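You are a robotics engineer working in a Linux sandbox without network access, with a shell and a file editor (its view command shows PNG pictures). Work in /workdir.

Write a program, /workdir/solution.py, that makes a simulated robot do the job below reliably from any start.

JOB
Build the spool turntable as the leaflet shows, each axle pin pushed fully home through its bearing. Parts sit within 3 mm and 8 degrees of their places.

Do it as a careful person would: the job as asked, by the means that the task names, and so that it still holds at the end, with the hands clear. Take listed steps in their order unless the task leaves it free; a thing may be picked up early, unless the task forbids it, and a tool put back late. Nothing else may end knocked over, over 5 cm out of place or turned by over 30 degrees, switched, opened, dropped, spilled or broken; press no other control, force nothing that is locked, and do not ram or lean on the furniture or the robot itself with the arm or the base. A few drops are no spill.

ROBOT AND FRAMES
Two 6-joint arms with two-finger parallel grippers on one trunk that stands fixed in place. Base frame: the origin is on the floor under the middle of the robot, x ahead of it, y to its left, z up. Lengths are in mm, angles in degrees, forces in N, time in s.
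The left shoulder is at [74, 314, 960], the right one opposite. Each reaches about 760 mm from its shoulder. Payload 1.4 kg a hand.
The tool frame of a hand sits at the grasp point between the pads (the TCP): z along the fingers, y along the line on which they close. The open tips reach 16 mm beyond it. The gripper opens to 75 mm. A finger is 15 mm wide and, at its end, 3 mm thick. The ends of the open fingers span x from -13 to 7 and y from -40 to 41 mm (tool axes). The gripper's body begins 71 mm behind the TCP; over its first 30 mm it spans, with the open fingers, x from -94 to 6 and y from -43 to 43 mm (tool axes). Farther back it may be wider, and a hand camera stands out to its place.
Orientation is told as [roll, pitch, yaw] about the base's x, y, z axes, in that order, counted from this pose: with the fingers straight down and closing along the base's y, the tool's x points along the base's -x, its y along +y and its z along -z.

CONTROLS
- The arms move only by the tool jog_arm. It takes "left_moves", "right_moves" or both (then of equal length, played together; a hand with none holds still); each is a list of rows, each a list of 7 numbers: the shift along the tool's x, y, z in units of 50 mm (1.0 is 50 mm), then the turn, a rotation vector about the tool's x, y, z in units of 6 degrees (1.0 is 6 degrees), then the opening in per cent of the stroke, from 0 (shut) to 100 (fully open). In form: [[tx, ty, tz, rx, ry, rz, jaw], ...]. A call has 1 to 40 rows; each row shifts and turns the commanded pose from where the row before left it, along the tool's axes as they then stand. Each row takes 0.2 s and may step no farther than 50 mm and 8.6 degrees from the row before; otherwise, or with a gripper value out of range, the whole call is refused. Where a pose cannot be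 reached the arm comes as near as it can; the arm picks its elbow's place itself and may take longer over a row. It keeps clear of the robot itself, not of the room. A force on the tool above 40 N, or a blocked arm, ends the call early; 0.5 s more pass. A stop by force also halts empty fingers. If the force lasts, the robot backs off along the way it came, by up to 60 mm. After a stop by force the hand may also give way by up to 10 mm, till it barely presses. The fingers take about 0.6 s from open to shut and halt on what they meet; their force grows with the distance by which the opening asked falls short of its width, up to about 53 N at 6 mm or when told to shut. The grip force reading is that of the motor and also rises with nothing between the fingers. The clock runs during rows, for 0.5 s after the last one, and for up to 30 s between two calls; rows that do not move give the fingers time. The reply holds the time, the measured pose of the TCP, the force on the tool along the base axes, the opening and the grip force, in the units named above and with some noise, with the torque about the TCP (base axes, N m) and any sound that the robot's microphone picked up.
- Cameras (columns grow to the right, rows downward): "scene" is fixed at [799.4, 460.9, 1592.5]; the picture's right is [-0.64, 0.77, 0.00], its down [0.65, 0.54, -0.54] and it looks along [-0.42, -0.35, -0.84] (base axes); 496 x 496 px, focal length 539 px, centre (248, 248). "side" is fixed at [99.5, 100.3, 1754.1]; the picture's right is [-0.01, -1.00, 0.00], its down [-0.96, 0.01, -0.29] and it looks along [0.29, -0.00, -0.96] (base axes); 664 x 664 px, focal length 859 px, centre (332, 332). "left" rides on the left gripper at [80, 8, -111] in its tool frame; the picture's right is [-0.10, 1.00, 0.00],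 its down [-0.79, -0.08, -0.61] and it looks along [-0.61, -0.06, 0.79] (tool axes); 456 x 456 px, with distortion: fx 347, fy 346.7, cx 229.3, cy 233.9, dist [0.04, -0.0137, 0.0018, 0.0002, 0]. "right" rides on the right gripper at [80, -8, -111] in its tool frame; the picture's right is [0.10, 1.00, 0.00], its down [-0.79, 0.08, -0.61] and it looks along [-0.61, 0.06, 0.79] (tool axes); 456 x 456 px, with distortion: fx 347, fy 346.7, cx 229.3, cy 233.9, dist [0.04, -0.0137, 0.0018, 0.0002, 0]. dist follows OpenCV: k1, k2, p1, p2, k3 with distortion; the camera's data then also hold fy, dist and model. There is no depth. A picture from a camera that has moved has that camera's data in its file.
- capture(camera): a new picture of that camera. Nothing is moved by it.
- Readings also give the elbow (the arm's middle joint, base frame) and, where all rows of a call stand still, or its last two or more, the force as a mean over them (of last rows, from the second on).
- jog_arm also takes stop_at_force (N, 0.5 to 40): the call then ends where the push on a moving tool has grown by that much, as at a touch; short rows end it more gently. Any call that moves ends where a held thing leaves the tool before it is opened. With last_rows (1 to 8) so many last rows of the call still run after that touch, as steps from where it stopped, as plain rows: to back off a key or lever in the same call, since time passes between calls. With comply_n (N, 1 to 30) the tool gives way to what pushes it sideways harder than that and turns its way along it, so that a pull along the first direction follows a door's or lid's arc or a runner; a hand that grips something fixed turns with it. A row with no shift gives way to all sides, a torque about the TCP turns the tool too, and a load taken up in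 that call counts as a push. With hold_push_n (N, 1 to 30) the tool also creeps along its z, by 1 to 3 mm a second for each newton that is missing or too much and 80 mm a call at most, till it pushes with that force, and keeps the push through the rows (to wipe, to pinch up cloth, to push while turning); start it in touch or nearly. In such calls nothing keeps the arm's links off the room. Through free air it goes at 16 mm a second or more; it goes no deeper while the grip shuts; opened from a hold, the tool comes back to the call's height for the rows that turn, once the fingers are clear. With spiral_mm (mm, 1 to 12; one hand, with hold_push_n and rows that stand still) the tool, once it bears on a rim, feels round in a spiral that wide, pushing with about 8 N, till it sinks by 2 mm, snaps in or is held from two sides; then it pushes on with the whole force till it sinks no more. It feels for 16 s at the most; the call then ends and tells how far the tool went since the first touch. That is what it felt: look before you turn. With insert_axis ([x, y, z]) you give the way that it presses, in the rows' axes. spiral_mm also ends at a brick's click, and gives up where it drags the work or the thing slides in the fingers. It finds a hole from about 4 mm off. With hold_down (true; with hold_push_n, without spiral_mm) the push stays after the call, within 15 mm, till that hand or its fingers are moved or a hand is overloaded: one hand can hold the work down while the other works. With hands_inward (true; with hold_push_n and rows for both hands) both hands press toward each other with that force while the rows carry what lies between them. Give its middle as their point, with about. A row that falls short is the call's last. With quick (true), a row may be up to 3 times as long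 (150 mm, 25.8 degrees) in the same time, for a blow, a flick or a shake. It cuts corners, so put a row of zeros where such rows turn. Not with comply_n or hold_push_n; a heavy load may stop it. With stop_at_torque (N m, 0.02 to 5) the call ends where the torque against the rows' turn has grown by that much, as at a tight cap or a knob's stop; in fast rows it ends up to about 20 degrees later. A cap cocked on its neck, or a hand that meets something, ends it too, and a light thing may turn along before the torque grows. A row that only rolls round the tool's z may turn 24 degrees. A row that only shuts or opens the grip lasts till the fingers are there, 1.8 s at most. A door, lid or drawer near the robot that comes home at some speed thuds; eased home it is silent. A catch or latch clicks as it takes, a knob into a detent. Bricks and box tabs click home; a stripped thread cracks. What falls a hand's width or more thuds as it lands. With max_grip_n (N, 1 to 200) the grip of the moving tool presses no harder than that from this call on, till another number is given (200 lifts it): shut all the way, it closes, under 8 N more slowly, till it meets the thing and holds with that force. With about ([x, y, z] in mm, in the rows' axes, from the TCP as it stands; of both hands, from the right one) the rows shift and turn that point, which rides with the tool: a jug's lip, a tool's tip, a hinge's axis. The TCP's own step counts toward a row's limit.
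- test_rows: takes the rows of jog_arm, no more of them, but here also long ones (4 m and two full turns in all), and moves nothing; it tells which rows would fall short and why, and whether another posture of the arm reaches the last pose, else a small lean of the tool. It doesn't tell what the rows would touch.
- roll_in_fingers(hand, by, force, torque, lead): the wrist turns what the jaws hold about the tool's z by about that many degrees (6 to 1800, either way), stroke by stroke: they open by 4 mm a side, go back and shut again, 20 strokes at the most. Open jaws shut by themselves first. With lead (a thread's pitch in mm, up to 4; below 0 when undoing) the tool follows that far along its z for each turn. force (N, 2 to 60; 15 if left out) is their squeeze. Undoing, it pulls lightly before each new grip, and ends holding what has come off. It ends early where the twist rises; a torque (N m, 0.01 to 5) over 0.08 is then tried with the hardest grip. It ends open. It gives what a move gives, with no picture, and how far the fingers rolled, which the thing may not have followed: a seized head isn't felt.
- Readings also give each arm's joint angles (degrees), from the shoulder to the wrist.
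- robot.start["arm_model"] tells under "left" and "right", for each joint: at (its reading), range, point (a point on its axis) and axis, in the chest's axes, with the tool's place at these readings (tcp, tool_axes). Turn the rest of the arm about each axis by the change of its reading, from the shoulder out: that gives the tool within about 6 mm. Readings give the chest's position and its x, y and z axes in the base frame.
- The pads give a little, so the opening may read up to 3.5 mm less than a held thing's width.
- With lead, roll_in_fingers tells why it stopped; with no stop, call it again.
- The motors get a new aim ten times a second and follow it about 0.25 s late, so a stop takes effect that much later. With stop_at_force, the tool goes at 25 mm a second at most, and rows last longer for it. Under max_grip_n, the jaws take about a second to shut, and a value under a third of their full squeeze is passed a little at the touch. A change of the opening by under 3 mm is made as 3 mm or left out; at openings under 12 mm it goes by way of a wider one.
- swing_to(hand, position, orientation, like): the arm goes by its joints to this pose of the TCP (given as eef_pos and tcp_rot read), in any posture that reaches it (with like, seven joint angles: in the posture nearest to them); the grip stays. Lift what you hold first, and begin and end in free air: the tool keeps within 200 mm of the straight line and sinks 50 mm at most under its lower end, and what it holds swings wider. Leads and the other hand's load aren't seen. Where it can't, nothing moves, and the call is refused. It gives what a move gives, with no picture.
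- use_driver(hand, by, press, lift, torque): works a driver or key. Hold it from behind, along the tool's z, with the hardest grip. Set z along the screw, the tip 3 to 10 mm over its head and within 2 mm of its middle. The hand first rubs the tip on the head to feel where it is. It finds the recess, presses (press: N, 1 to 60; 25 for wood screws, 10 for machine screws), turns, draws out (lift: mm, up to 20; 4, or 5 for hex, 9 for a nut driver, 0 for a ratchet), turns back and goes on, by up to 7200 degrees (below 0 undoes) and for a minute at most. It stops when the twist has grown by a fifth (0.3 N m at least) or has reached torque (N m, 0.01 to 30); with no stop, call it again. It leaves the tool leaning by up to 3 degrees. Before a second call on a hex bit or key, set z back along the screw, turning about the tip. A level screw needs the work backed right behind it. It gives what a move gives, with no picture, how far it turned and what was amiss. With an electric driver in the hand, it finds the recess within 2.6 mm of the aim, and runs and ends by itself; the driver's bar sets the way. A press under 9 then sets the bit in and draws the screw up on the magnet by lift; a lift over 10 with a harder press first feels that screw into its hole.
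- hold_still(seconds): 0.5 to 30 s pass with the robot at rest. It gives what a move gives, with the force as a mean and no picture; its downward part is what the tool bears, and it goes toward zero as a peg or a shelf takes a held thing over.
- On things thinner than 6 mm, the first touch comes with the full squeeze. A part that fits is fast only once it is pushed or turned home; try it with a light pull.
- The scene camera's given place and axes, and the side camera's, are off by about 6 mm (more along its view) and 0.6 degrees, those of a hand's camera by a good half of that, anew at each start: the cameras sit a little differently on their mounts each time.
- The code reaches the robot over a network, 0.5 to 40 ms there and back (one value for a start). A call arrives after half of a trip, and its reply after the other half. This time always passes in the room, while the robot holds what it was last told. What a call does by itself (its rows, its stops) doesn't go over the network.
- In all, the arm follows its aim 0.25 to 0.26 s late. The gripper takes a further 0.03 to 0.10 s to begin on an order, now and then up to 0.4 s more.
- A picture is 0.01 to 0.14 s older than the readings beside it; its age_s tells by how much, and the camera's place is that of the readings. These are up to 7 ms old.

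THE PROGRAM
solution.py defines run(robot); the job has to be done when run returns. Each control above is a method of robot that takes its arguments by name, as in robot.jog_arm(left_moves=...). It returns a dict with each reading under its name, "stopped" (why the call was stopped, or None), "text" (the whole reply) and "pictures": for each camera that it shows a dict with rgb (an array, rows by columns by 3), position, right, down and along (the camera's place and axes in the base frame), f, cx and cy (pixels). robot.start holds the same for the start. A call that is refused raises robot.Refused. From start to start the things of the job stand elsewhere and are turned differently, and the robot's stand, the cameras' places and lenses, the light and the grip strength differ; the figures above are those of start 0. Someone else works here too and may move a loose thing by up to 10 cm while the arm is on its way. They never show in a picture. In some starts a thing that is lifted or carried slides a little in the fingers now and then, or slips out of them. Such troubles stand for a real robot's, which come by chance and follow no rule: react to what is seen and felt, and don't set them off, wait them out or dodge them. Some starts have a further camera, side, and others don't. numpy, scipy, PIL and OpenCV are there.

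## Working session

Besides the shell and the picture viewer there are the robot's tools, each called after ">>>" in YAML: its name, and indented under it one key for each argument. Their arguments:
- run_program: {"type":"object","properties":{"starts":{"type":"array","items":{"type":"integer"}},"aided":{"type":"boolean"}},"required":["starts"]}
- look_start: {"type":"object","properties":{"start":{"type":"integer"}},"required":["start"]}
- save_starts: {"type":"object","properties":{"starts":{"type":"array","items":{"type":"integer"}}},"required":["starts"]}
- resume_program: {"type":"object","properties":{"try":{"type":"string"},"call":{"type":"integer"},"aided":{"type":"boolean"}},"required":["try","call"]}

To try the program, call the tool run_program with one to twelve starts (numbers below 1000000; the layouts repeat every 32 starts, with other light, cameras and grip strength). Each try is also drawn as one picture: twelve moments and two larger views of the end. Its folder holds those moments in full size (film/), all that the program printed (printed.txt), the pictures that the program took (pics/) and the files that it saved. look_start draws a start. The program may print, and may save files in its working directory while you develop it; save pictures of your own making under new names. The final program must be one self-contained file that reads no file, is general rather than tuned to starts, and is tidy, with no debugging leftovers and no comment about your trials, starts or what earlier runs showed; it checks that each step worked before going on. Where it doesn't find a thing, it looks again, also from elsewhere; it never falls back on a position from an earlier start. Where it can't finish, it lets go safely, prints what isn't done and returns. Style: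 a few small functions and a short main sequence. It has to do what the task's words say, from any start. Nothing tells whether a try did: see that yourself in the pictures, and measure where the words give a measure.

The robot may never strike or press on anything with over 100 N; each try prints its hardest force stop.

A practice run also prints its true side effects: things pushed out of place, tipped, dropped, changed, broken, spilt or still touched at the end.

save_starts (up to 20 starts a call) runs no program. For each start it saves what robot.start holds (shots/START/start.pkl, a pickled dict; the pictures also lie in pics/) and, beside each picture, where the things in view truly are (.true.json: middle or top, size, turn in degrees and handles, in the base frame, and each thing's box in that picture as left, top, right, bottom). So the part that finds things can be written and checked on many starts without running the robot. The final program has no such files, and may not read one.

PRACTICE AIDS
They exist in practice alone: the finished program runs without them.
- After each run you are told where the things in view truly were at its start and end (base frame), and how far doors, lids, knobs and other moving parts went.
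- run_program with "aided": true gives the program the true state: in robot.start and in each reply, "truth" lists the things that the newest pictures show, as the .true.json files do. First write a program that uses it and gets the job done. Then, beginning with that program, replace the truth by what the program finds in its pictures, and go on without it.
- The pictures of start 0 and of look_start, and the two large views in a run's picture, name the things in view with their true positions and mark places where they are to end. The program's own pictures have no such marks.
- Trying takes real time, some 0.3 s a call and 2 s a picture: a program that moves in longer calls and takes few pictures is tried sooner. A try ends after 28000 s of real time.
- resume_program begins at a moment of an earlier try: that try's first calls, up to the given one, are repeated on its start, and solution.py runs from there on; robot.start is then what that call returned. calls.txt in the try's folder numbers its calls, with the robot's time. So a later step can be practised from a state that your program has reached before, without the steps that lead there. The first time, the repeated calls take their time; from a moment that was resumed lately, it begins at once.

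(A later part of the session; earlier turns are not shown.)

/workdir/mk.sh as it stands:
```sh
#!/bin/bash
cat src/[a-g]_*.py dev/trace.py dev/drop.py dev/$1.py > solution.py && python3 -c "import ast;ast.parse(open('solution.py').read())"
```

```bash
cd /workdir; cat src/f_steps.py src/g_main.py
```

```text
# ---------------------------------------------------------------- the base

def facing_site(arm, shape, site=np.eye(4)):
    """A site of a large part, turned so that its x points away from the arm's shoulder."""
    pose = arm.known[shape] @ site
    return site @ at(yaw=arm.facing(pose[:3, 3]) - direction(pose[:3, 0]))


def find_parts(left, right):
    """Looks for the large parts whose places are not known."""
    unlinked = BASE not in right.known
    if PLATTER in right.missing:
        left.park()
        right.survey(PLATTER, *[BASE] * unlinked)
    if left.missing & {*HOLDERS}:
        right.park()
        left.survey(*HOLDERS)
    if unlinked:
        right.link(left)


def work_spot(left, right):
    """A place for the base, near its own, that suits both arms and is clear of the table's edge and the other parts."""
    base = left.known[BASE][:3, 3]
    left.adopt(right, PLATTER)
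    others = np.vstack([apply(left.known[shape], shape.points) for shape in (STAND, BOARD, PLATTER)])
    front = max(left.edge + 110, TRUNK_FRONT + 195)

    def cost(spot):
        room = norm(others[:, :2] - spot[:2], axis=1).min()
        far_left, far_right = left.distance(spot), right.distance(apply(right.bridge, spot))
        return (0.2 * norm(spot - base) + 10 * max(0, 105 - room) + 5 * max(0, front - spot[0])
                + max(0, far_left - 470) + max(0, far_right - 520) + max(0, 400 - far_left))

    return min((base + (x, y, 0) for x, y in product(range(-160, 161, 10), repeat=2)), key=cost)


def shift_base(arm, shift, turn):
    """Lifts the base a little by its post, and sets it down shifted and turned."""
    site = facing_site(arm, BASE) @ at(yaw=-turn / 2)
    grips = [pinch(lean / 4 - 6.5, 31, lean, aside) for lean in LEANS[:5] for aside in (0, -15, 15)]
    ends = arm.known[BASE] @ site, at(*shift) @ arm.known[BASE] @ at(yaw=turn) @ site
    arm.approach(BASE, site, [arm.choose(grips, lambda grip: [end @ grip for end in ends])], 34, (2, 2, 2, 2, 2, 5))
    arm.grip(0, 25)
    arm.check_grip(4, 20)
    start, in_hand = arm.known[BASE], inv(arm.pose) @ arm.known[BASE]
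    way = [at(*np.multiply(shift, share)) @ start @ at(0, 0, height, turn * share) @ inv(in_hand)
           for share, height in ((0, 14), (0.33, 14), (0.67, 14), (1, 14), (1, 1))]
    try:
        arm.move(*way, pace=14)
    finally:
        arm.known[BASE] = arm.pose @ in_hand
        arm.grip(34)
    arm.rise()
    arm.locate(BASE)


def fork_turn(left, seat):
    """The turn of the base that makes the fork with this seat face the left shoulder."""
    base = left.known[BASE]
    return wrap(left.facing(base[:3, 3]) + 180 - direction(base[:3, :3] @ seat.pose[:3, 3]))


def next_seat(left, seats):
    return min((seat for seat in seats if not seat.filled), key=lambda seat: abs(fork_turn(left, seat)))


def set_base(left, right, seat=None):
    """Sets the base where both hands can work on it, with one of its forks, or this seat's, toward the left arm."""
    for _ in range(3):
        base, spot = left.known[BASE][:3, 3], work_spot(left, right)
        turn = fork_turn(left, seat or PIN_SEATS[0]) + left.facing(spot) - left.facing(base)
        turn = wrap(turn, 360 if seat else 120)
        if norm(spot - base) < 25 and abs(turn) < 15:
            return
        arm, other = sorted((left, right), key=lambda arm: max(arm.distance(base), 500) + 70 * bool(arm.held))
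        if arm.held:
            lay_down(arm, arm.held)
        other.park()
        right.adopt(left, BASE)
        shift_base(arm, spot - base, np.clip(turn, -130, 130))
        other.adopt(arm, BASE)
        right.park()
    raise Trouble("the base does not stay where it is set down")


# ---------------------------------------------------------------- small parts that have fallen

def table_height(left):
    return np.median([left.known[shape][2, 3] for shape in HOLDERS])


def look_at(left, place, aside):
    """A near view of a place, by which the map is brought up to date; None if the camera cannot get there."""
    tools = [hand(place, left.facing(place) + aside, lean) @ at(z=-115) for lean in (30, 20, 40, 10, 0)]
    try:
        left.travel(left.choose(tools, lambda tool: [tool]))
    except Trouble:
        return None
    view = left.look()
    for shape in HOLDERS:
        if norm(left.known[shape][:3, 3] - place) < 200 and view.shows(shape, left.known[shape]) > 0.55:
            pose, quality = track(view, shape, left.known[shape])
            if quality > 0.55:
                left.known[shape] = left.level(view, pose)
    return view


def strays(left, part, place, aside, least):
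    """The pose, merit and shape of all that looks like a loose part of this kind near a place, the best first."""
    view = look_at(left, place, aside)
    if not view:
        return []
    view.hide(STAND.hulls[1:], left.known[STAND])
    for seat in SEATS:
        view.hide(seat.part.hulls if seat.filled else [], left.known[seat.holder] @ seat.pose)
    fits = sorted(loose_parts(view, part, table_height(left), left.space), key=lambda fit: -fit[1])
    return [fit for fit in fits if fit[1] > least and -60 < fit[0][0, 3] - left.edge < 390]    # then the leaflet


def find_stray(left, part, start):
    """Looks over the table, from a start outward, till a fallen part is seen well; gives the shape of its rest."""
    grid = box(left.edge + np.array([70, 180, 290]), range(-170, 500, 160), (TABLE,))
    places = sorted([start, *grid], key=lambda place: norm(place - start))
    for aside, place in product((0, -50, 50), places):
        for (glimpse, *_), turn in product(strays(left, part, place, aside, 0.58)[:2], (0, -50, 50)):
            for pose, merit, shape in strays(left, part, glimpse[:3, 3], turn, 0.62):
                if norm((pose - glimpse)[:3, 3]) < (45 if merit > 0.7 else 12):
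                    left.known[shape] = pose
                    return shape
    raise Trouble(f"the {part.name} that fell is not to be seen")


def lay_down(left, part):
    """Sets the held part down on free table, as nearly as may be the way round in which it is wanted."""
    def fitness(tool):
        pose = tool @ left.focus
        if part is PIN:
            return pose[0, 0]
        flat = abs((pose @ left.held.rings[0][0])[2, 2])
        return 2 - flat if part is WHEEL and flat < 0.22 else flat

    def resting(spot, aside, lean):
        tool = hand(spot, left.facing(spot) + aside, lean) @ at(*-left.focus[:3, 3])
        return raised(tool, spot[2] - apply(tool @ left.focus, left.held.points)[:, 2].min())

    ys = [left.known[shape][1, 3] for shape in (*HOLDERS, PLATTER)]
    spots = box(np.arange(max(left.edge + 60, TRUNK_FRONT + 160), left.edge + 260, 25),
                np.arange(min(ys), max(ys) + 60, 25), (table_height(left),))
    spots = sorted(spots, key=lambda spot: abs(left.distance(spot) - 400) / 8 - min(left.space(spot), 70))
    tools = [resting(*choice) for choice in product(spots[:30], (0, -55, 55, -110, 110), (-36, -10, 3, 15, 30))]
    tools.sort(key=lambda tool: -round(20 * fitness(tool)))
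    tool = next((tool for tool in tools if left.ease(tool, raised(tool, LIFT)) > 0.85
                 and left.room(raised(tool, 2), left.width + 8) > 6), left.origin)
    try:
        left.travel(raised(tool, LIFT))
        left.move(raised(tool, 10), pace=10)
        left.move(raised(tool, -2), pace=3, touching=True)
    finally:
        left.let_go(left.width + 9)
    left.rise()


def recount(left, part):
    """Makes sure that a part that is missing has not dropped into a seat, on the base or back on the stand."""
    for holder, aside in ((BASE, 0), (STAND, 0), (STAND, -35), (STAND, 35)):
        seats = [seat for seat in SEATS if seat.holder is holder and seat.part is part and not seat.filled]
        view = seats and look_at(left, left.known[holder][:3, 3], aside)
        for seat in seats:
            if view and seen_in(view, seat, left.known[holder]) is not None:
                seat.filled = True
                raise Trouble(f"the {part.name} has dropped into a seat of the {holder.name}")


def stray_grip(left, part, shape):
    """A grip for which a fallen part leaves room, its width, and whether the part can be fitted from it."""
    pose = left.known[shape]
    upright = inv(pose) @ at(*pose[:3, 3], direction(pose[:3, 1]) - 90)
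    headings = {BEARING: range(0, 360, 20), WHEEL: (90, -90, 0, 180), PIN: (0, 180)}[shape]
    proper = proper_grips(left, part) if shape is part and pose[2, 2] > 0.9 else []
    if part is BEARING:
        proper = [at(0, 0, 5, heading) @ grip for grip in proper for heading in headings]
    makeshift = [upright @ pinch(lean / 15 - 2, 0.8, lean, heading) for lean in (44, 30, 15, 0) for heading in headings]
    for margin, (index, grip) in product((2, 0, -4), enumerate(proper + makeshift)):
        tool, width = pose @ grip, np.ptp(apply(inv(grip), shape.hulls[0])[:, 1])
        if left.ease(tool, raised(tool, LIFT)) > 0.8 and left.room(raised(tool, 4), width + 10) > margin:
            return grip, width, index < len(proper)
    raise Trouble(f"the {part.name} that fell cannot be reached")


def recover(left, part):
    """Picks up a part that has fallen. One that lies the wrong way round is first laid down anew."""
    start = np.r_[left.pose[:2, 3], TABLE]
    left.grip(75)
    recount(left, part)
    shape = find_stray(left, part, start)
    grip, width, proper = stray_grip(left, part, shape)
    left.approach(shape, at(), [grip], width + 10, (1.5, 1.5, 1.2, 3, 3, 4))
    left.grip(0)
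    left.check_grip(width - 4, width + 1.5)
    left.hold(shape, left.known[shape])
    left.rise()
    if not proper:
        lay_down(left, part)
        raise Trouble(f"the {part.name} lay the wrong way round")


# ---------------------------------------------------------------- the small parts

WIDTHS = {WHEEL: 7, PIN: 14, BEARING: 22}
GRIPS = {WHEEL: [pinch(-4, 2, lean, heading) for lean in LEANS for heading in (0, 180)],
         PIN: [pinch(np.clip(lean / 4.5 - 8.7, -9, -2), -0.5, lean) for lean in (30, 35, 39, *range(25, -20, -5))],
         BEARING: [pinch(lean / 15 - 3, -4.5, lean) for lean in LEANS]}


def proper_grips(left, part):
    """The grips from which a part can be fitted. The flat bearing must keep its lean as far as the post."""
    post = left.known[BASE] @ facing_site(left, BASE, POST.pose)
    return [grip for grip in GRIPS[part] if part is not BEARING or left.ease(post @ grip) > 0.85]


def fetch(left, part):
    """Takes a part of this kind: one that is missing from all seats, or else the next from its holder."""
    stock = [seat for seat in STOCK if seat.part is part]
    if sum(seat.filled for seat in SEATS if seat.part is part) < len(stock):
        return recover(left, part)
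    seat = next(seat for seat in stock if seat.filled)
    site, width = facing_site(left, STAND, seat.pose) if part is BEARING else seat.pose, WIDTHS[part]
    try:
        left.approach(seat.holder, site, proper_grips(left, part), width + 18, (1.5, 1.5, 1.5, 1.5, 2.5, 2))
    except Trouble:
        seat.filled = seat.holder in left.missing    # if the holder is in its place, the part may not be
        raise
    seat.filled = left.grip(0) > 3
    left.check_grip(width - 4, width + 1.5)
    left.hold(part, left.known[seat.holder] @ site)
    seat.filled = False
    left.rise()


def check_seat(left, seat):
    """Looks whether the part is in its seat, and gives its shift and turn from there."""
    seat.filled = True
    miss = seen_in(left.locate(BASE), seat, left.known[BASE])
    seat.filled = miss is not None
    if not seat.filled:
        raise Trouble(f"the {seat.part.name} is not in its seat")
    return miss


def fit_wheel(left, right):
    """Lowers an upright bearing into a fork till the fingers are just over its walls, and lets it go."""
    set_base(left, right)
    if not left.held:
        fetch(left, WHEEL)
    seat = next_seat(left, WHEEL_SEATS)
    sites = [seat.pose @ hand((0, 0, 0), heading, lean) @ frame(left.focus[:3, :3], 0)
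             for lean in LEANS for heading in (0, 180)]
    site = left.choose(sites, lambda site: [left.goal(BASE, site)])
    left.come_over(BASE, raised(site, 22))
    release = raised(site, 10.5 - apply(site @ inv(left.focus), TIP)[2] + site[2, 3])
    for above in (6, 10, 14):
        left.steer(BASE, raised(site, 22), (1.7, 0.6, 2.2, 1.5, 3, 1.5), above)
        left.move(left.goal(BASE, release), pace=2.5, touching=True)
        left.locate(BASE)
        if norm(left.miss(BASE, release)[:3]) < 4:
            break
    else:
        raise Trouble("the upright bearing did not go into its fork")
    left.let_go(22)
    left.rise()
    check_seat(left, seat)


def fit_wheels(left, right):
    while not all(seat.filled for seat in WHEEL_SEATS):
        fit_wheel(left, right)


def squeeze_pin(left, seat, gap):
    """Presses a pin home, with one finger on its head and the other behind the fork."""
    left.grip(49 + gap)
    left.steer(BASE, seat.pose @ at(10.5 - gap / 2), (2, 1.5, 1.2, 2, 2, 2))
    for force in (6, 200, 6):    # a sudden squeeze or release would jolt the base
        left.grip(0, force)
    left.grip(50, 6)
    left.rise()


def square_pin(left, seat):
    """Sets a pin's head square, by closing the fingers gently on its sides."""
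    grips = [pinch(lean / 4 - back, -4, lean, heading) for lean in LEANS for heading, back in ((0, 10.7), (180, 4))]
    left.approach(BASE, seat.pose, grips, 26, (1.5, 0.7, 1.5, 1.5, 3, 2))
    left.grip(0, 6)
    left.grip(26, 6)
    left.rise()


def mend_pin(left, seat, gap, roll):
    """Looks at a pin from the side and mends it if it stands out or is turned by more than this; tells if it did."""
    grips = [pinch(-4, -2, lean, heading) for lean in LEANS for heading in (90, -90)]
    left.focus = inv(left.choose(grips, lambda grip: [left.known[BASE] @ seat.pose @ grip]))
    left.come_over(BASE, seat.pose @ at(10.5))
    miss = check_seat(left, seat)
    if -miss[0] > gap:
        squeeze_pin(left, seat, -miss[0])
    elif abs(miss[3]) > roll:
        square_pin(left, seat)
    else:
        return False
    return True


def fit_pin(left, right):
    """Slides a pin through a fork and its bearing."""
    seat = next_seat(left, PIN_SEATS)
    set_base(left, right, seat)
    if not left.held:
        fetch(left, PIN)
    if left.focus[2, 0] < 0.38:    # held so steeply that the fingers would hide the fork
        lay_down(left, PIN)
        recover(left, PIN)
    left.come_over(BASE, seat.pose @ at(-30))
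    left.move(left.goal(BASE, seat.pose @ at(-30, 0, 8)), pace=12)
    left.locate(BASE)
    left.steer(BASE, seat.pose @ at(-24), (1.5, 0.9, 0.8, 3, 1.5, 1.5), above=0)
    outside = left.pose @ left.focus @ at(-4) @ inv(left.focus)
    try:
        for depth in (-12, 1, 2):
            left.move(left.goal(BASE, seat.pose @ at(depth)), pace=2.5, touching=True)
            left.locate(BASE)
            if left.miss(BASE, seat.pose)[0] > -3:
                break
        if left.miss(BASE, seat.pose)[0] < -5:
            raise Trouble("the pin did not go in")
    except Trouble:
        left.move(outside, pace=4, touching=True)
        raise
    left.let_go(26)
    seat.filled = True
    left.rise()


def fit_pins(left, right):
    """Slides the pins in, then goes round the forks till a whole round finds every pin home and square."""
    while not all(seat.filled for seat in PIN_SEATS):
        fit_pin(left, right)
    for gap, roll in ((0.6, 5), (0.9, 5), (1.2, 6), (1.3, 6), (1.5, 7), (1.5, 8), (1.5, 90), (1.5, 90)):
        set_base(left, right)
        if not any([mend_pin(left, seat, gap, roll) for seat in PIN_SEATS]):
            return
    raise Trouble("a pin does not go home")


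def line_of_sight(watcher):
    """The direction from a hand's camera to the centre post; along it, places are seen least well."""
    ray = (watcher.known[BASE] @ POST.pose - watcher.pose @ watcher.mount)[:3, 3]
    return ray / norm(ray)


def seated(watcher, error):
    sight = line_of_sight(watcher)
    return norm(np.cross(error[:3], sight)) < 2.2 and abs(error[:3] @ sight) < 6 and norm(error[3:]) < 4


def lower(arm, watcher, miss, rim):
    """Lowers the held part over something whose top is `rim` above its seat, mending its aim by `miss`."""
    def toward(error, height):
        here, error = arm.pose @ arm.focus, error - (*aside, height, 0, 0, 0)
        return frame(twist(-error)[:3, :3] @ here[:3, :3], here[:3, 3] - error[:3]) @ inv(arm.focus)

    tolerance = np.array([0.7, 0.7, 1.5, 1.2, 1.2, 20])
    for doubt in (0, 0, 1.3, -1.3, 2.6, -2.6):
        aside = doubt * line_of_sight(watcher)[:2]
        for height, pace in ((28, 10), (12, 6), (3, 3)):
            arm.move(toward(miss(), rim + height), pace=pace)
        error = miss()
        for _ in range(3):
            if (abs(error - (*aside, rim + 3, 0, 0, 0)) < 1.4 * tolerance).all():
                break
            arm.nudge(toward(error, rim + 3), arm.focus, tolerance)
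            error = miss()
        for _ in range(3):
            arm.move(toward(error, max(-2, min(error[2], rim) - 5)), pace=2, touching=True)
            error = miss()
            if seated(watcher, error):
                return
    raise Trouble(f"the {arm.held.name} does not go down into its seat")


def offset(part, seat):
    """The shift and the tilt of a round part from its seat."""
    return np.r_[(part - seat)[:3, 3], np.degrees(np.cross(seat[:3, 2], part[:3, 2]))]


def fit_bearing(left, right):
    """Slips the flat bearing over the centre post."""
    def miss():
        left.locate(BASE)
        return offset(left.pose @ left.focus, left.known[BASE] @ POST.pose)

    if POST.filled:
        return
    set_base(left, right)
    if not left.held:
        fetch(left, BEARING)
    heading = direction(inv(left.focus)[:3, 1]) - 90
    sites = [facing_site(left, BASE, POST.pose) @ at(yaw=aside - heading) for aside in (0, -20, 20)]
    left.come_over(BASE, left.choose(sites, lambda site: [left.goal(BASE, site)]))
    lower(left, left, miss, 9)
    left.let_go(36)
    left.rise()
    check_seat(left, POST)


# ---------------------------------------------------------------- the platter

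def take_platter(left, right):
    left.park()
    site = facing_site(right, PLATTER)
    ends = right.known[PLATTER] @ site, right.known[BASE] @ facing_site(right, BASE, at(z=28))
    grips = [pinch(lean / 10 - 5.5, 14, lean) for lean in LEANS]
    grip = right.choose(grips, lambda grip: [end @ grip for end in ends])
    right.approach(PLATTER, site, [grip], 75, (2, 2, 2, 1.5, 1.5, 8))
    right.grip(0)
    right.check_grip(44, 52)
    right.hold(PLATTER, right.known[PLATTER] @ site)
    right.rise()


def watch_base(left):
    """Sets the left camera where it sees the base under the platter."""
    site = left.known[BASE] @ facing_site(left, BASE)
    tools = [site @ at(yaw=aside) @ hand((-125, 0, 95), 0, lean) for lean in (40, 35) for aside in (0, -15, -30, -45)]
    left.grip(0, 10)
    left.travel(left.choose(tools, lambda tool: [tool]))
    left.locate(BASE)


def fit_platter(left, right):
    """The right hand sets the platter over the flat bearing, while the left one watches from the side."""
    def miss():
        if right.held:
            left.known[PLATTER] = at(*(right.pose @ right.focus - right.known[PLATTER])[:3, 3]) @ left.known[PLATTER]
            right.known[PLATTER] = right.pose @ right.focus
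        view = left.locate(PLATTER)
        view.hide(PLATTER.hulls, left.known[PLATTER])
        shaded = (left.known[PLATTER] - left.known[BASE])[2, 3] < 55
        spread = (2, 2, 0.01, 0.01, 0.01, 1) if shaded else (6, 6, 5, 1.5, 1.5, 2)
        left.known[BASE] = view.fit(loaded(BASE), left.known[BASE], spread, WIDE)[0]
        return offset(left.known[PLATTER], left.known[BASE] @ at(z=28))

    right.adopt(left, BASE)
    if not right.held:
        take_platter(left, right)
    watch_base(left)
    right.adopt(left, BASE)
    right.travel(raised(right.goal(BASE, facing_site(right, BASE, at(z=28))), 45))
    right.known[PLATTER] = right.pose @ right.focus
    left.adopt(right, PLATTER)
    lower(right, left, miss, 7)
    right.let_go(75)
    right.rise()
    if not seated(left, miss()):
        raise Trouble("the platter does not sit on its bearing")


# ---------------------------------------------------------------- the job

STEPS = {"the upright bearings": fit_wheels, "the axle pins": fit_pins,
         "the flat bearing": fit_bearing, "the platter": fit_platter}


def attempt(step, left, right):
    """Does a step, and takes it up again with a fresh look where it goes wrong."""
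    troubles = []
    while len(troubles) < 14:
        try:
            left.collect()
            right.collect()
            find_parts(left, right)
            if left.held and troubles and troubles.count(troubles[-1]) % 3 == 0:    # a new grip may help
                lay_down(left, left.held)
            step(left, right)
            return True
        except (Trouble, left.robot.Refused) as trouble:
            troubles.append(str(trouble))
            print(f"Trying again: {trouble}.")
    return False


def run(robot):
    left, right = Hand(robot, "left"), Hand(robot, "right")
    for done, step in enumerate(STEPS.values()):
        if not attempt(step, left, right):
            print("Not done:", ", ".join(list(STEPS)[done:]))
            break
    left.retire()
    right.retire()
```

```bash
cd /workdir; ls -d src_v9; diff -r src src_v9 && echo same; cat dev/trace.py dev/m1.py dev/m4.py dev/m7.py dev/drop.py; cat dev/mend.py dev/verify.py; cat dev/show.sh; ls runs | tail -5
```

```text
src_v9
same
import pickle, time, os
np.set_printoptions(suppress=True,linewidth=200,precision=2)
import sys
QS=[]; LOG=[]; VIEWS=[]; SPY=[]
class Spy:
    def __init__(s,r): s._r=r; s.start=r.start; s.Refused=r.Refused; s.n=0; s.truth=r.start.get('truth'); LOG.append(('start',dict(r.start),None)); SPY.append(s)
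    def __getattr__(s,name):
        f=getattr(s._r,name)
        def g(**k):
            rep=f(**k); s.n+=1; LOG.append(('cap' if name=='capture' else name,dict(rep),k))
            if rep.get('truth'): s.truth=rep['truth']
            if rep.get('stopped'): say('   STOPPED',name,rep['stopped'])
            return rep
        return g
_log=open('trace.txt','w')
import builtins
def say(*a): builtins.print(f'[{SPY[0].n}]',*a,file=_log,flush=True)
def thing(tr,n): return [t for t in tr if t['name']==n]
def overlay(view,items,scale=2):
    m=cv2.resize((255*(view.image[:380,:,::-1].clip(0,255)/255.)**.75).astype(np.uint8),None,fx=scale,fy=scale,interpolation=cv2.INTER_CUBIC)
    for k,(shape,T,q) in enumerate(items):
        i=shape.visible(apply(inv(T),view.pose[:3,3]))
        if not len(i): continue
        px=view.project(T,shape.points[i]); fr=sample(view.free,px[None])[0]
        for u,f in zip((px+.5)*scale-.5,fr):
            if abs(u).max()<5000 and (f>.99 or shape.radius<40): cv2.circle(m,(int(u[0]*16),int(u[1]*16)),7,(255,0,255) if shape.radius>40 else (255,0,0),-1,cv2.LINE_AA,4)
        cv2.putText(m,f'{shape.name} {q:.2f}',(3,m.shape[0]-30-22*k),0,.7,(0,255,0),2)
    cv2.putText(m,f'call {view.n}',(3,m.shape[0]-6),0,.7,(0,255,0),2)
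    return m
def flush():
    os.makedirs('ov',exist_ok=True)
    if VIEWS:
        v=VIEWS[-1]; cv2.imwrite(f'ov/{v.n:04d}.jpg',overlay(v,v.items)); v.image=v.hue=v.saturation=v.free=v.dark=None
def save():
    flush()
    pickle.dump(LOG,open('log.pkl','wb')); pickle.dump([(v.n,v.pose,v.tool,v.width,[(s.name,T,q) for s,T,q in v.items]) for v in VIEWS],open('fits.pkl','wb'))
def hook(owner,name,after=None,before=None):
    f=owner[name] if isinstance(owner,dict) else getattr(owner,name)
    def g(*a,**k):
        if before: before(*a,**k)
        try: r=f(*a,**k)
        except Trouble as e:
            if not hasattr(e,'said'): e.said=1; say('TROUBLE in',name,':',e)
            raise
        if after: after(r,*a,**k)
        return r
    if isinstance(owner,dict): owner[name]=g
    else: setattr(owner,name,g)
def pose6(T): return np.r_[T[:3,3],Rotation.from_matrix(T[:3,:3]).as_euler('xyz',degrees=True)].round(1)
if 'Hand' in globals():
    def _v(r,v,*a): v.items=[]; v.n=SPY[0].n; v.last=None
    hook(View,'__init__',_v)
    def _f(r,v,shape,*a,**k): v.last=(shape,*r); QS.append(r[1])
    hook(View,'fit',_f)
    def _l(r,h): r.tool=h.pose; r.width=h.width; flush(); VIEWS.append(r)
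    hook(Hand,'look',_l)
    def _t(r,v,shape,guess,*a,**k): v.items.append((loaded(shape),*r)); say(f'  track {shape.name} q{r[1]:.2f}',pose6(r[0]),'moved',untwist(inv(guess)@r[0]).round(1))
    hook(globals(),'track',_t)
    def _d(r,v,shape,*a):
        say('  discover',shape.name,None if r is None else pose6(r))
        if r is not None: v.items.append((shape,r,v.last[2]))
    hook(globals(),'discover',_d)
    def _h(r,h,v):
        q=QS[0]; v.items.append((h.held,h.pose@h.focus,q)); say(f'  held {h.held.name} q{QS[0]:.2f}/{max(QS):.2f}',pose6(pitched(180)@h.focus),'w',h.width)
    hook(Hand,'check_held',_h,lambda *a: QS.clear())
    hook(Arm,'grip',lambda r,h,w,*a: say(f'  grip {h.side} {w:.0f} -> {r}',h.reply[h.side+'_gripper_force']))
    hook(Arm,'nudge',lambda r,h,g,p,t: say('  nudged to',untwist(inv(h.pose@p)@g@p).round(1)),lambda h,g,p,t: say('  nudge from',untwist(inv(h.pose@p)@g@p).round(1)))
    hook(Hand,'steer',lambda r,h,s,site,*a,**k: say('  steered',h.miss(s,site).round(1),'lean',round(np.degrees(np.arccos(-h.pose[2,2]))),'j3',round(h.joints[2])))
    hook(Hand,'let_go',None,lambda h,w: say('  letgo',h.held.name,h.reply[h.side+'_wrist_force']))
    def _m(r,h,s,site):
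        if h.held and sys._getframe(2).f_code.co_name!='steer': say('  miss',r.round(1))
    hook(Hand,'miss',_m)
    def _o(r,*a): say('  offset',r.round(1),'true',true_offset())
    hook(globals(),'offset',_o)
    def _s(r,v,s,b):
        if s.part is not PIN: v.items.append(v.last)
        say(f'  seen_in {s.part.name} {r if r is None else r.round(1)} p{PIN_SEATS.index(s) if s in PIN_SEATS else ''} q{max(QS[-27 if s.part is PIN else -1:]):.2f}')
    hook(globals(),'seen_in',_s)
    def _fo(r,v,shape,guess,*a):
        if sys._getframe(2).f_code.co_name=='locate': v.items.append((shape,*r)); say(f'  follow {shape.name} m{r[1]:.2f}',pose6(r[0]),'moved',untwist(inv(guess)@r[0]).round(1))
    hook(globals(),'follow',_fo)
    def _st(r,l,part,place,aside,least):
        say('  strays',place.round(),aside,[(s.name[:4],round(m,2),*pose6(p)[[0,1,2,5]].round().tolist()) for p,m,s in r])
        VIEWS[-1].items+=[(s,p,m) for p,m,s in r]
    hook(globals(),'strays',_st)
    hook(globals(),'find_stray',lambda r,*a: tr('axle' if r is PIN else 'skate'))
    hook(globals(),'stray_grip',lambda r,l,p,s: say('  stray_grip lean',round(np.degrees(np.arccos(-(l.known[s]@r[0])[2,2]))),'head',round(direction((l.known[s]@r[0])[:3,1])-90),'w',round(r[1]),r[2],'room',round(l.room(raised(l.known[s]@r[0],4),r[1]+10),1)))
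    hook(globals(),'lay_down',lambda r,l,p: say('  laid',pose6(l.pose@l.focus),'tool',pose6(l.pose@pitched(180))))
    for _n in ('shift_base','fetch','recover','lay_down','squeeze_pin','square_pin','lower','take_platter','watch_base'):
        if _n in globals(): hook(globals(),_n,None,lambda *a,_n=_n,**k: say('=',_n,[getattr(x,'name',getattr(x,'side',np.round(x,0) if isinstance(x,(float,np.ndarray)) and np.size(x)<4 else '')) for x in a]))
    def print(*a): say('PRINT',*a)
def true_offset():
    T=SPY[0].truth or []; b=thing(T,'teal turntable base')
    if not b: return None
    b=np.array(b[0]['centre']); c=[np.array(t['centre'])-b-(0,0,26 if 'plat' in t['name'] else 13.5) for t in T if 'platter' in t['name'] or ('skate' in t['name'] and t['tilt']<45)]
    c=[x for x in c if norm(x[:2])<40]
    return max(c,key=lambda x:x[2]) if c else None
def checkpoint(*hands):
    sh={S.name:S for S in (BASE,STAND,BOARD,PLATTER,PIN,WHEEL,BEARING)}
    st=[{k:(({s.name:T for s,T in v.items()} if k=='known' else [s.name for s in v] if k=='missing' else getattr(v,'name',v))) for k,v in h.__dict__.items() if k not in('robot','reply')} for h in hands]
    pickle.dump((st,[s.filled for s in SEATS]),open(f'state_{SPY[0].n}.pkl','wb')); say('CHECKPOINT')
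def restore(robot,blob):
    sh={S.name:S for S in (BASE,STAND,BOARD,PLATTER,PIN,WHEEL,BEARING)}; out=[]
    sts,fl=pickle.loads(blob)
    for s,f in zip(SEATS,fl): s.filled=f
    for st in sts:
        h=Hand.__new__(Hand); h.__dict__.update(st); h.known={sh[k]:T for k,T in st['known'].items()}; h.held=sh.get(h.held); h.missing={sh[k] for k in st['missing']}; h.robot=robot; Arm.reply=robot.start; out.append(h)
    return out
def tr(*names): say('truth',[(t['name'][:6],t['centre'],t['yaw'],t['tilt']) for t in SPY[0].truth or [] if any(n in t['name'] for n in names)])

HUNTS=[]
def _fs(l,part,start):
    if len(HUNTS)>=2: raise RuntimeError('dev: hunts used up')
_find=find_stray
def find_stray(*a):
    _fs(*a)
    try: return _find(*a)
    except Trouble as e:
        if 'not to be seen' in str(e): HUNTS.append(1)
        raise
_run=run
hook(globals(),'attempt',None,lambda step,l,r: (checkpoint(l,r),say('==',step.__name__,round(l.reply['clock']))))
def run(robot):
    robot=Spy(robot)
    try:
        _run(robot)
        robot.capture(camera='scene'); say('END',LOG[-2][1]['clock'])
    except Exception:
        import traceback; say('CRASH',traceback.format_exc()); raise
    finally: save()
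# full pipeline with injected drops: PLAN = {part: which fetches (0-based) get dropped}
PLAN={WHEEL:[1],PIN:[1],BEARING:[0]}
_run=run
hook(globals(),'attempt',None,lambda step,l,r: (checkpoint(l,r),say('==',step.__name__,round(l.reply['clock']))))
COUNT={}
def _fe(r,l,part):
    k=COUNT[part]=COUNT.get(part,-1)+1
    if k in PLAN.get(part,()): DROP['at']=RNG.uniform(.1,1)
hook(globals(),'fetch',_fe)
def run(robot):
    global RNG
    robot=Spy(robot); RNG=np.random.default_rng(int(abs(robot.start['left_wrist_force'][0]*10+robot.start['left_eef_pos'][0]*10)))
    try:
        _run(robot)
        robot.capture(camera='scene'); say('END',LOG[-2][1]['clock'])
    except Exception:
        import traceback; say('CRASH',traceback.format_exc()); raise
    finally: save()
# full pipeline with drops injected at lift-off: PLAN = {part: which grips (0-based) get dropped}
PLAN={WHEEL:[0,2],PIN:[1],BEARING:[0]}
_run=run
hook(globals(),'attempt',None,lambda step,l,r: (checkpoint(l,r),say('==',step.__name__,round(l.reply['clock']))))
COUNT={}
def _ho(r,l,part,pose):
    if sys._getframe(2).f_code.co_name!='fetch': return
    k=COUNT[part]=COUNT.get(part,-1)+1
    if k in PLAN.get(part,()): DROP['at']=RNG.uniform(.3,1)
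hook(Hand,'hold',_ho)
def run(robot):
    global RNG
    robot=Spy(robot); RNG=np.random.default_rng(int(abs(robot.start['left_wrist_force'][0]*10+robot.start['left_eef_pos'][0]*10)))
    try:
        _run(robot)
        robot.capture(camera='scene'); say('END',LOG[-2][1]['clock'])
    except Exception:
        import traceback; say('CRASH',traceback.format_exc()); raise
    finally: save()
# dev: lets the held part go in mid-move, as a slip would
DROP={'at':None}
_send=Arm.send
def send(self,aims,**o):
    if DROP['at'] is None or not getattr(self,'held',None) or o or len(aims)<7: return _send(self,aims,**o)
    if DROP.get('skip',0)>0: DROP['skip']-=1; return _send(self,aims,**o)
    k=max(3,int((len(aims)-5)*DROP['at'])); DROP['at']=None
    real=self.robot; jaw=min(100,(self.width+9)/.75)
    class R:
        def jog_arm(s,**kw):
            (key,rows),=kw.items()
            for r in rows[-2:]: r[6]=jaw
            return real.jog_arm(**{key:rows})
    self.robot=R()
    try: _send(self,aims[:k+2][:38])
    finally: self.robot=real
    _send(self,[self.aim]*4); say('INJECTED DROP of',self.held.name,'at',self.pose[:3,3].round())
    raise Trouble('injected drop')
Arm.send=send
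import sys,glob,re,pickle
sys.path.insert(0,'dev'); from rolls import *
for d in sorted(glob.glob(f'runs/{sys.argv[1]}*')):
    L=pickle.load(open(d+'/log.pkl','rb')); out=[]
    for l in open(d+'/trace.txt'):
        m=re.match(r'\[(\d+)\] +seen_in pin \[(.*)\] p(\d)',l)
        if m: e=[float(x) for x in m[2].split()]; out.append(('|' if m[3]=='0' else '')+f'{-e[0]:.1f}/{e[3]:.0f}')
        if '= squeeze_pin' in l: out[-1]+='Z'
        if '= square_pin' in l: out[-1]+='Q'
        if '= shift_base' in l and out: out.append('SHIFT')
        if 'PRINT' in l: out.append('<'+l.strip()[:90].replace('PRINT Trying again: ','')+'>')
    T=L[-1][1]['truth']; b=np.array(next(t for t in T if 'teal' in t['name'])['centre'])
    print(d[5:],' '.join(out),'END',[(roll(t),round(float(np.hypot(*(t['centre']-b)[:2])),1)) for t in T if 'axle' in t['name']])
# end state from the last truth of aided tries
import sys,glob,pickle,numpy as np
for d in sorted(glob.glob(f'runs/{sys.argv[1]}_start*')):
    L=pickle.load(open(d+'/log.pkl','rb')); T=L[-1][1].get('truth') or []
    g=lambda n:[t for t in T if n in t['name']]
    if not g('teal'): print(d,'no base in view'); continue
    b=np.array(g('teal')[0]['centre']); r=lambda t:round(float(np.hypot(*(np.array(t['centre'])-b)[:2])),1)
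    print(d[5:],'pins',[(r(t),int(t['centre'][2])) for t in g('axle')],'brg',[(r(t),int(t['centre'][2]),t['tilt']) for t in g('skate')],'plat',[(r(t),int(t['centre'][2]),t['tilt']) for t in g('platter')])
#!/bin/bash
# run from to [filter-out]
awk -v a=$2 -v b=$3 '{n=substr($1,2)+0; if(n>=a&&n<=b)print}' runs/$1/trace.txt | grep -v "${4:-XXXX}" | sed 's/  */ /g; s/\[ /[/g; s/ \]/]/g; s/\. / /g' | cut -c1-150
035_start3753
035_start3758
035_start3761
035_start3767
035_start3773
```

```bash
cd /workdir; ./mk.sh m1 && echo built
```

```text
built
```

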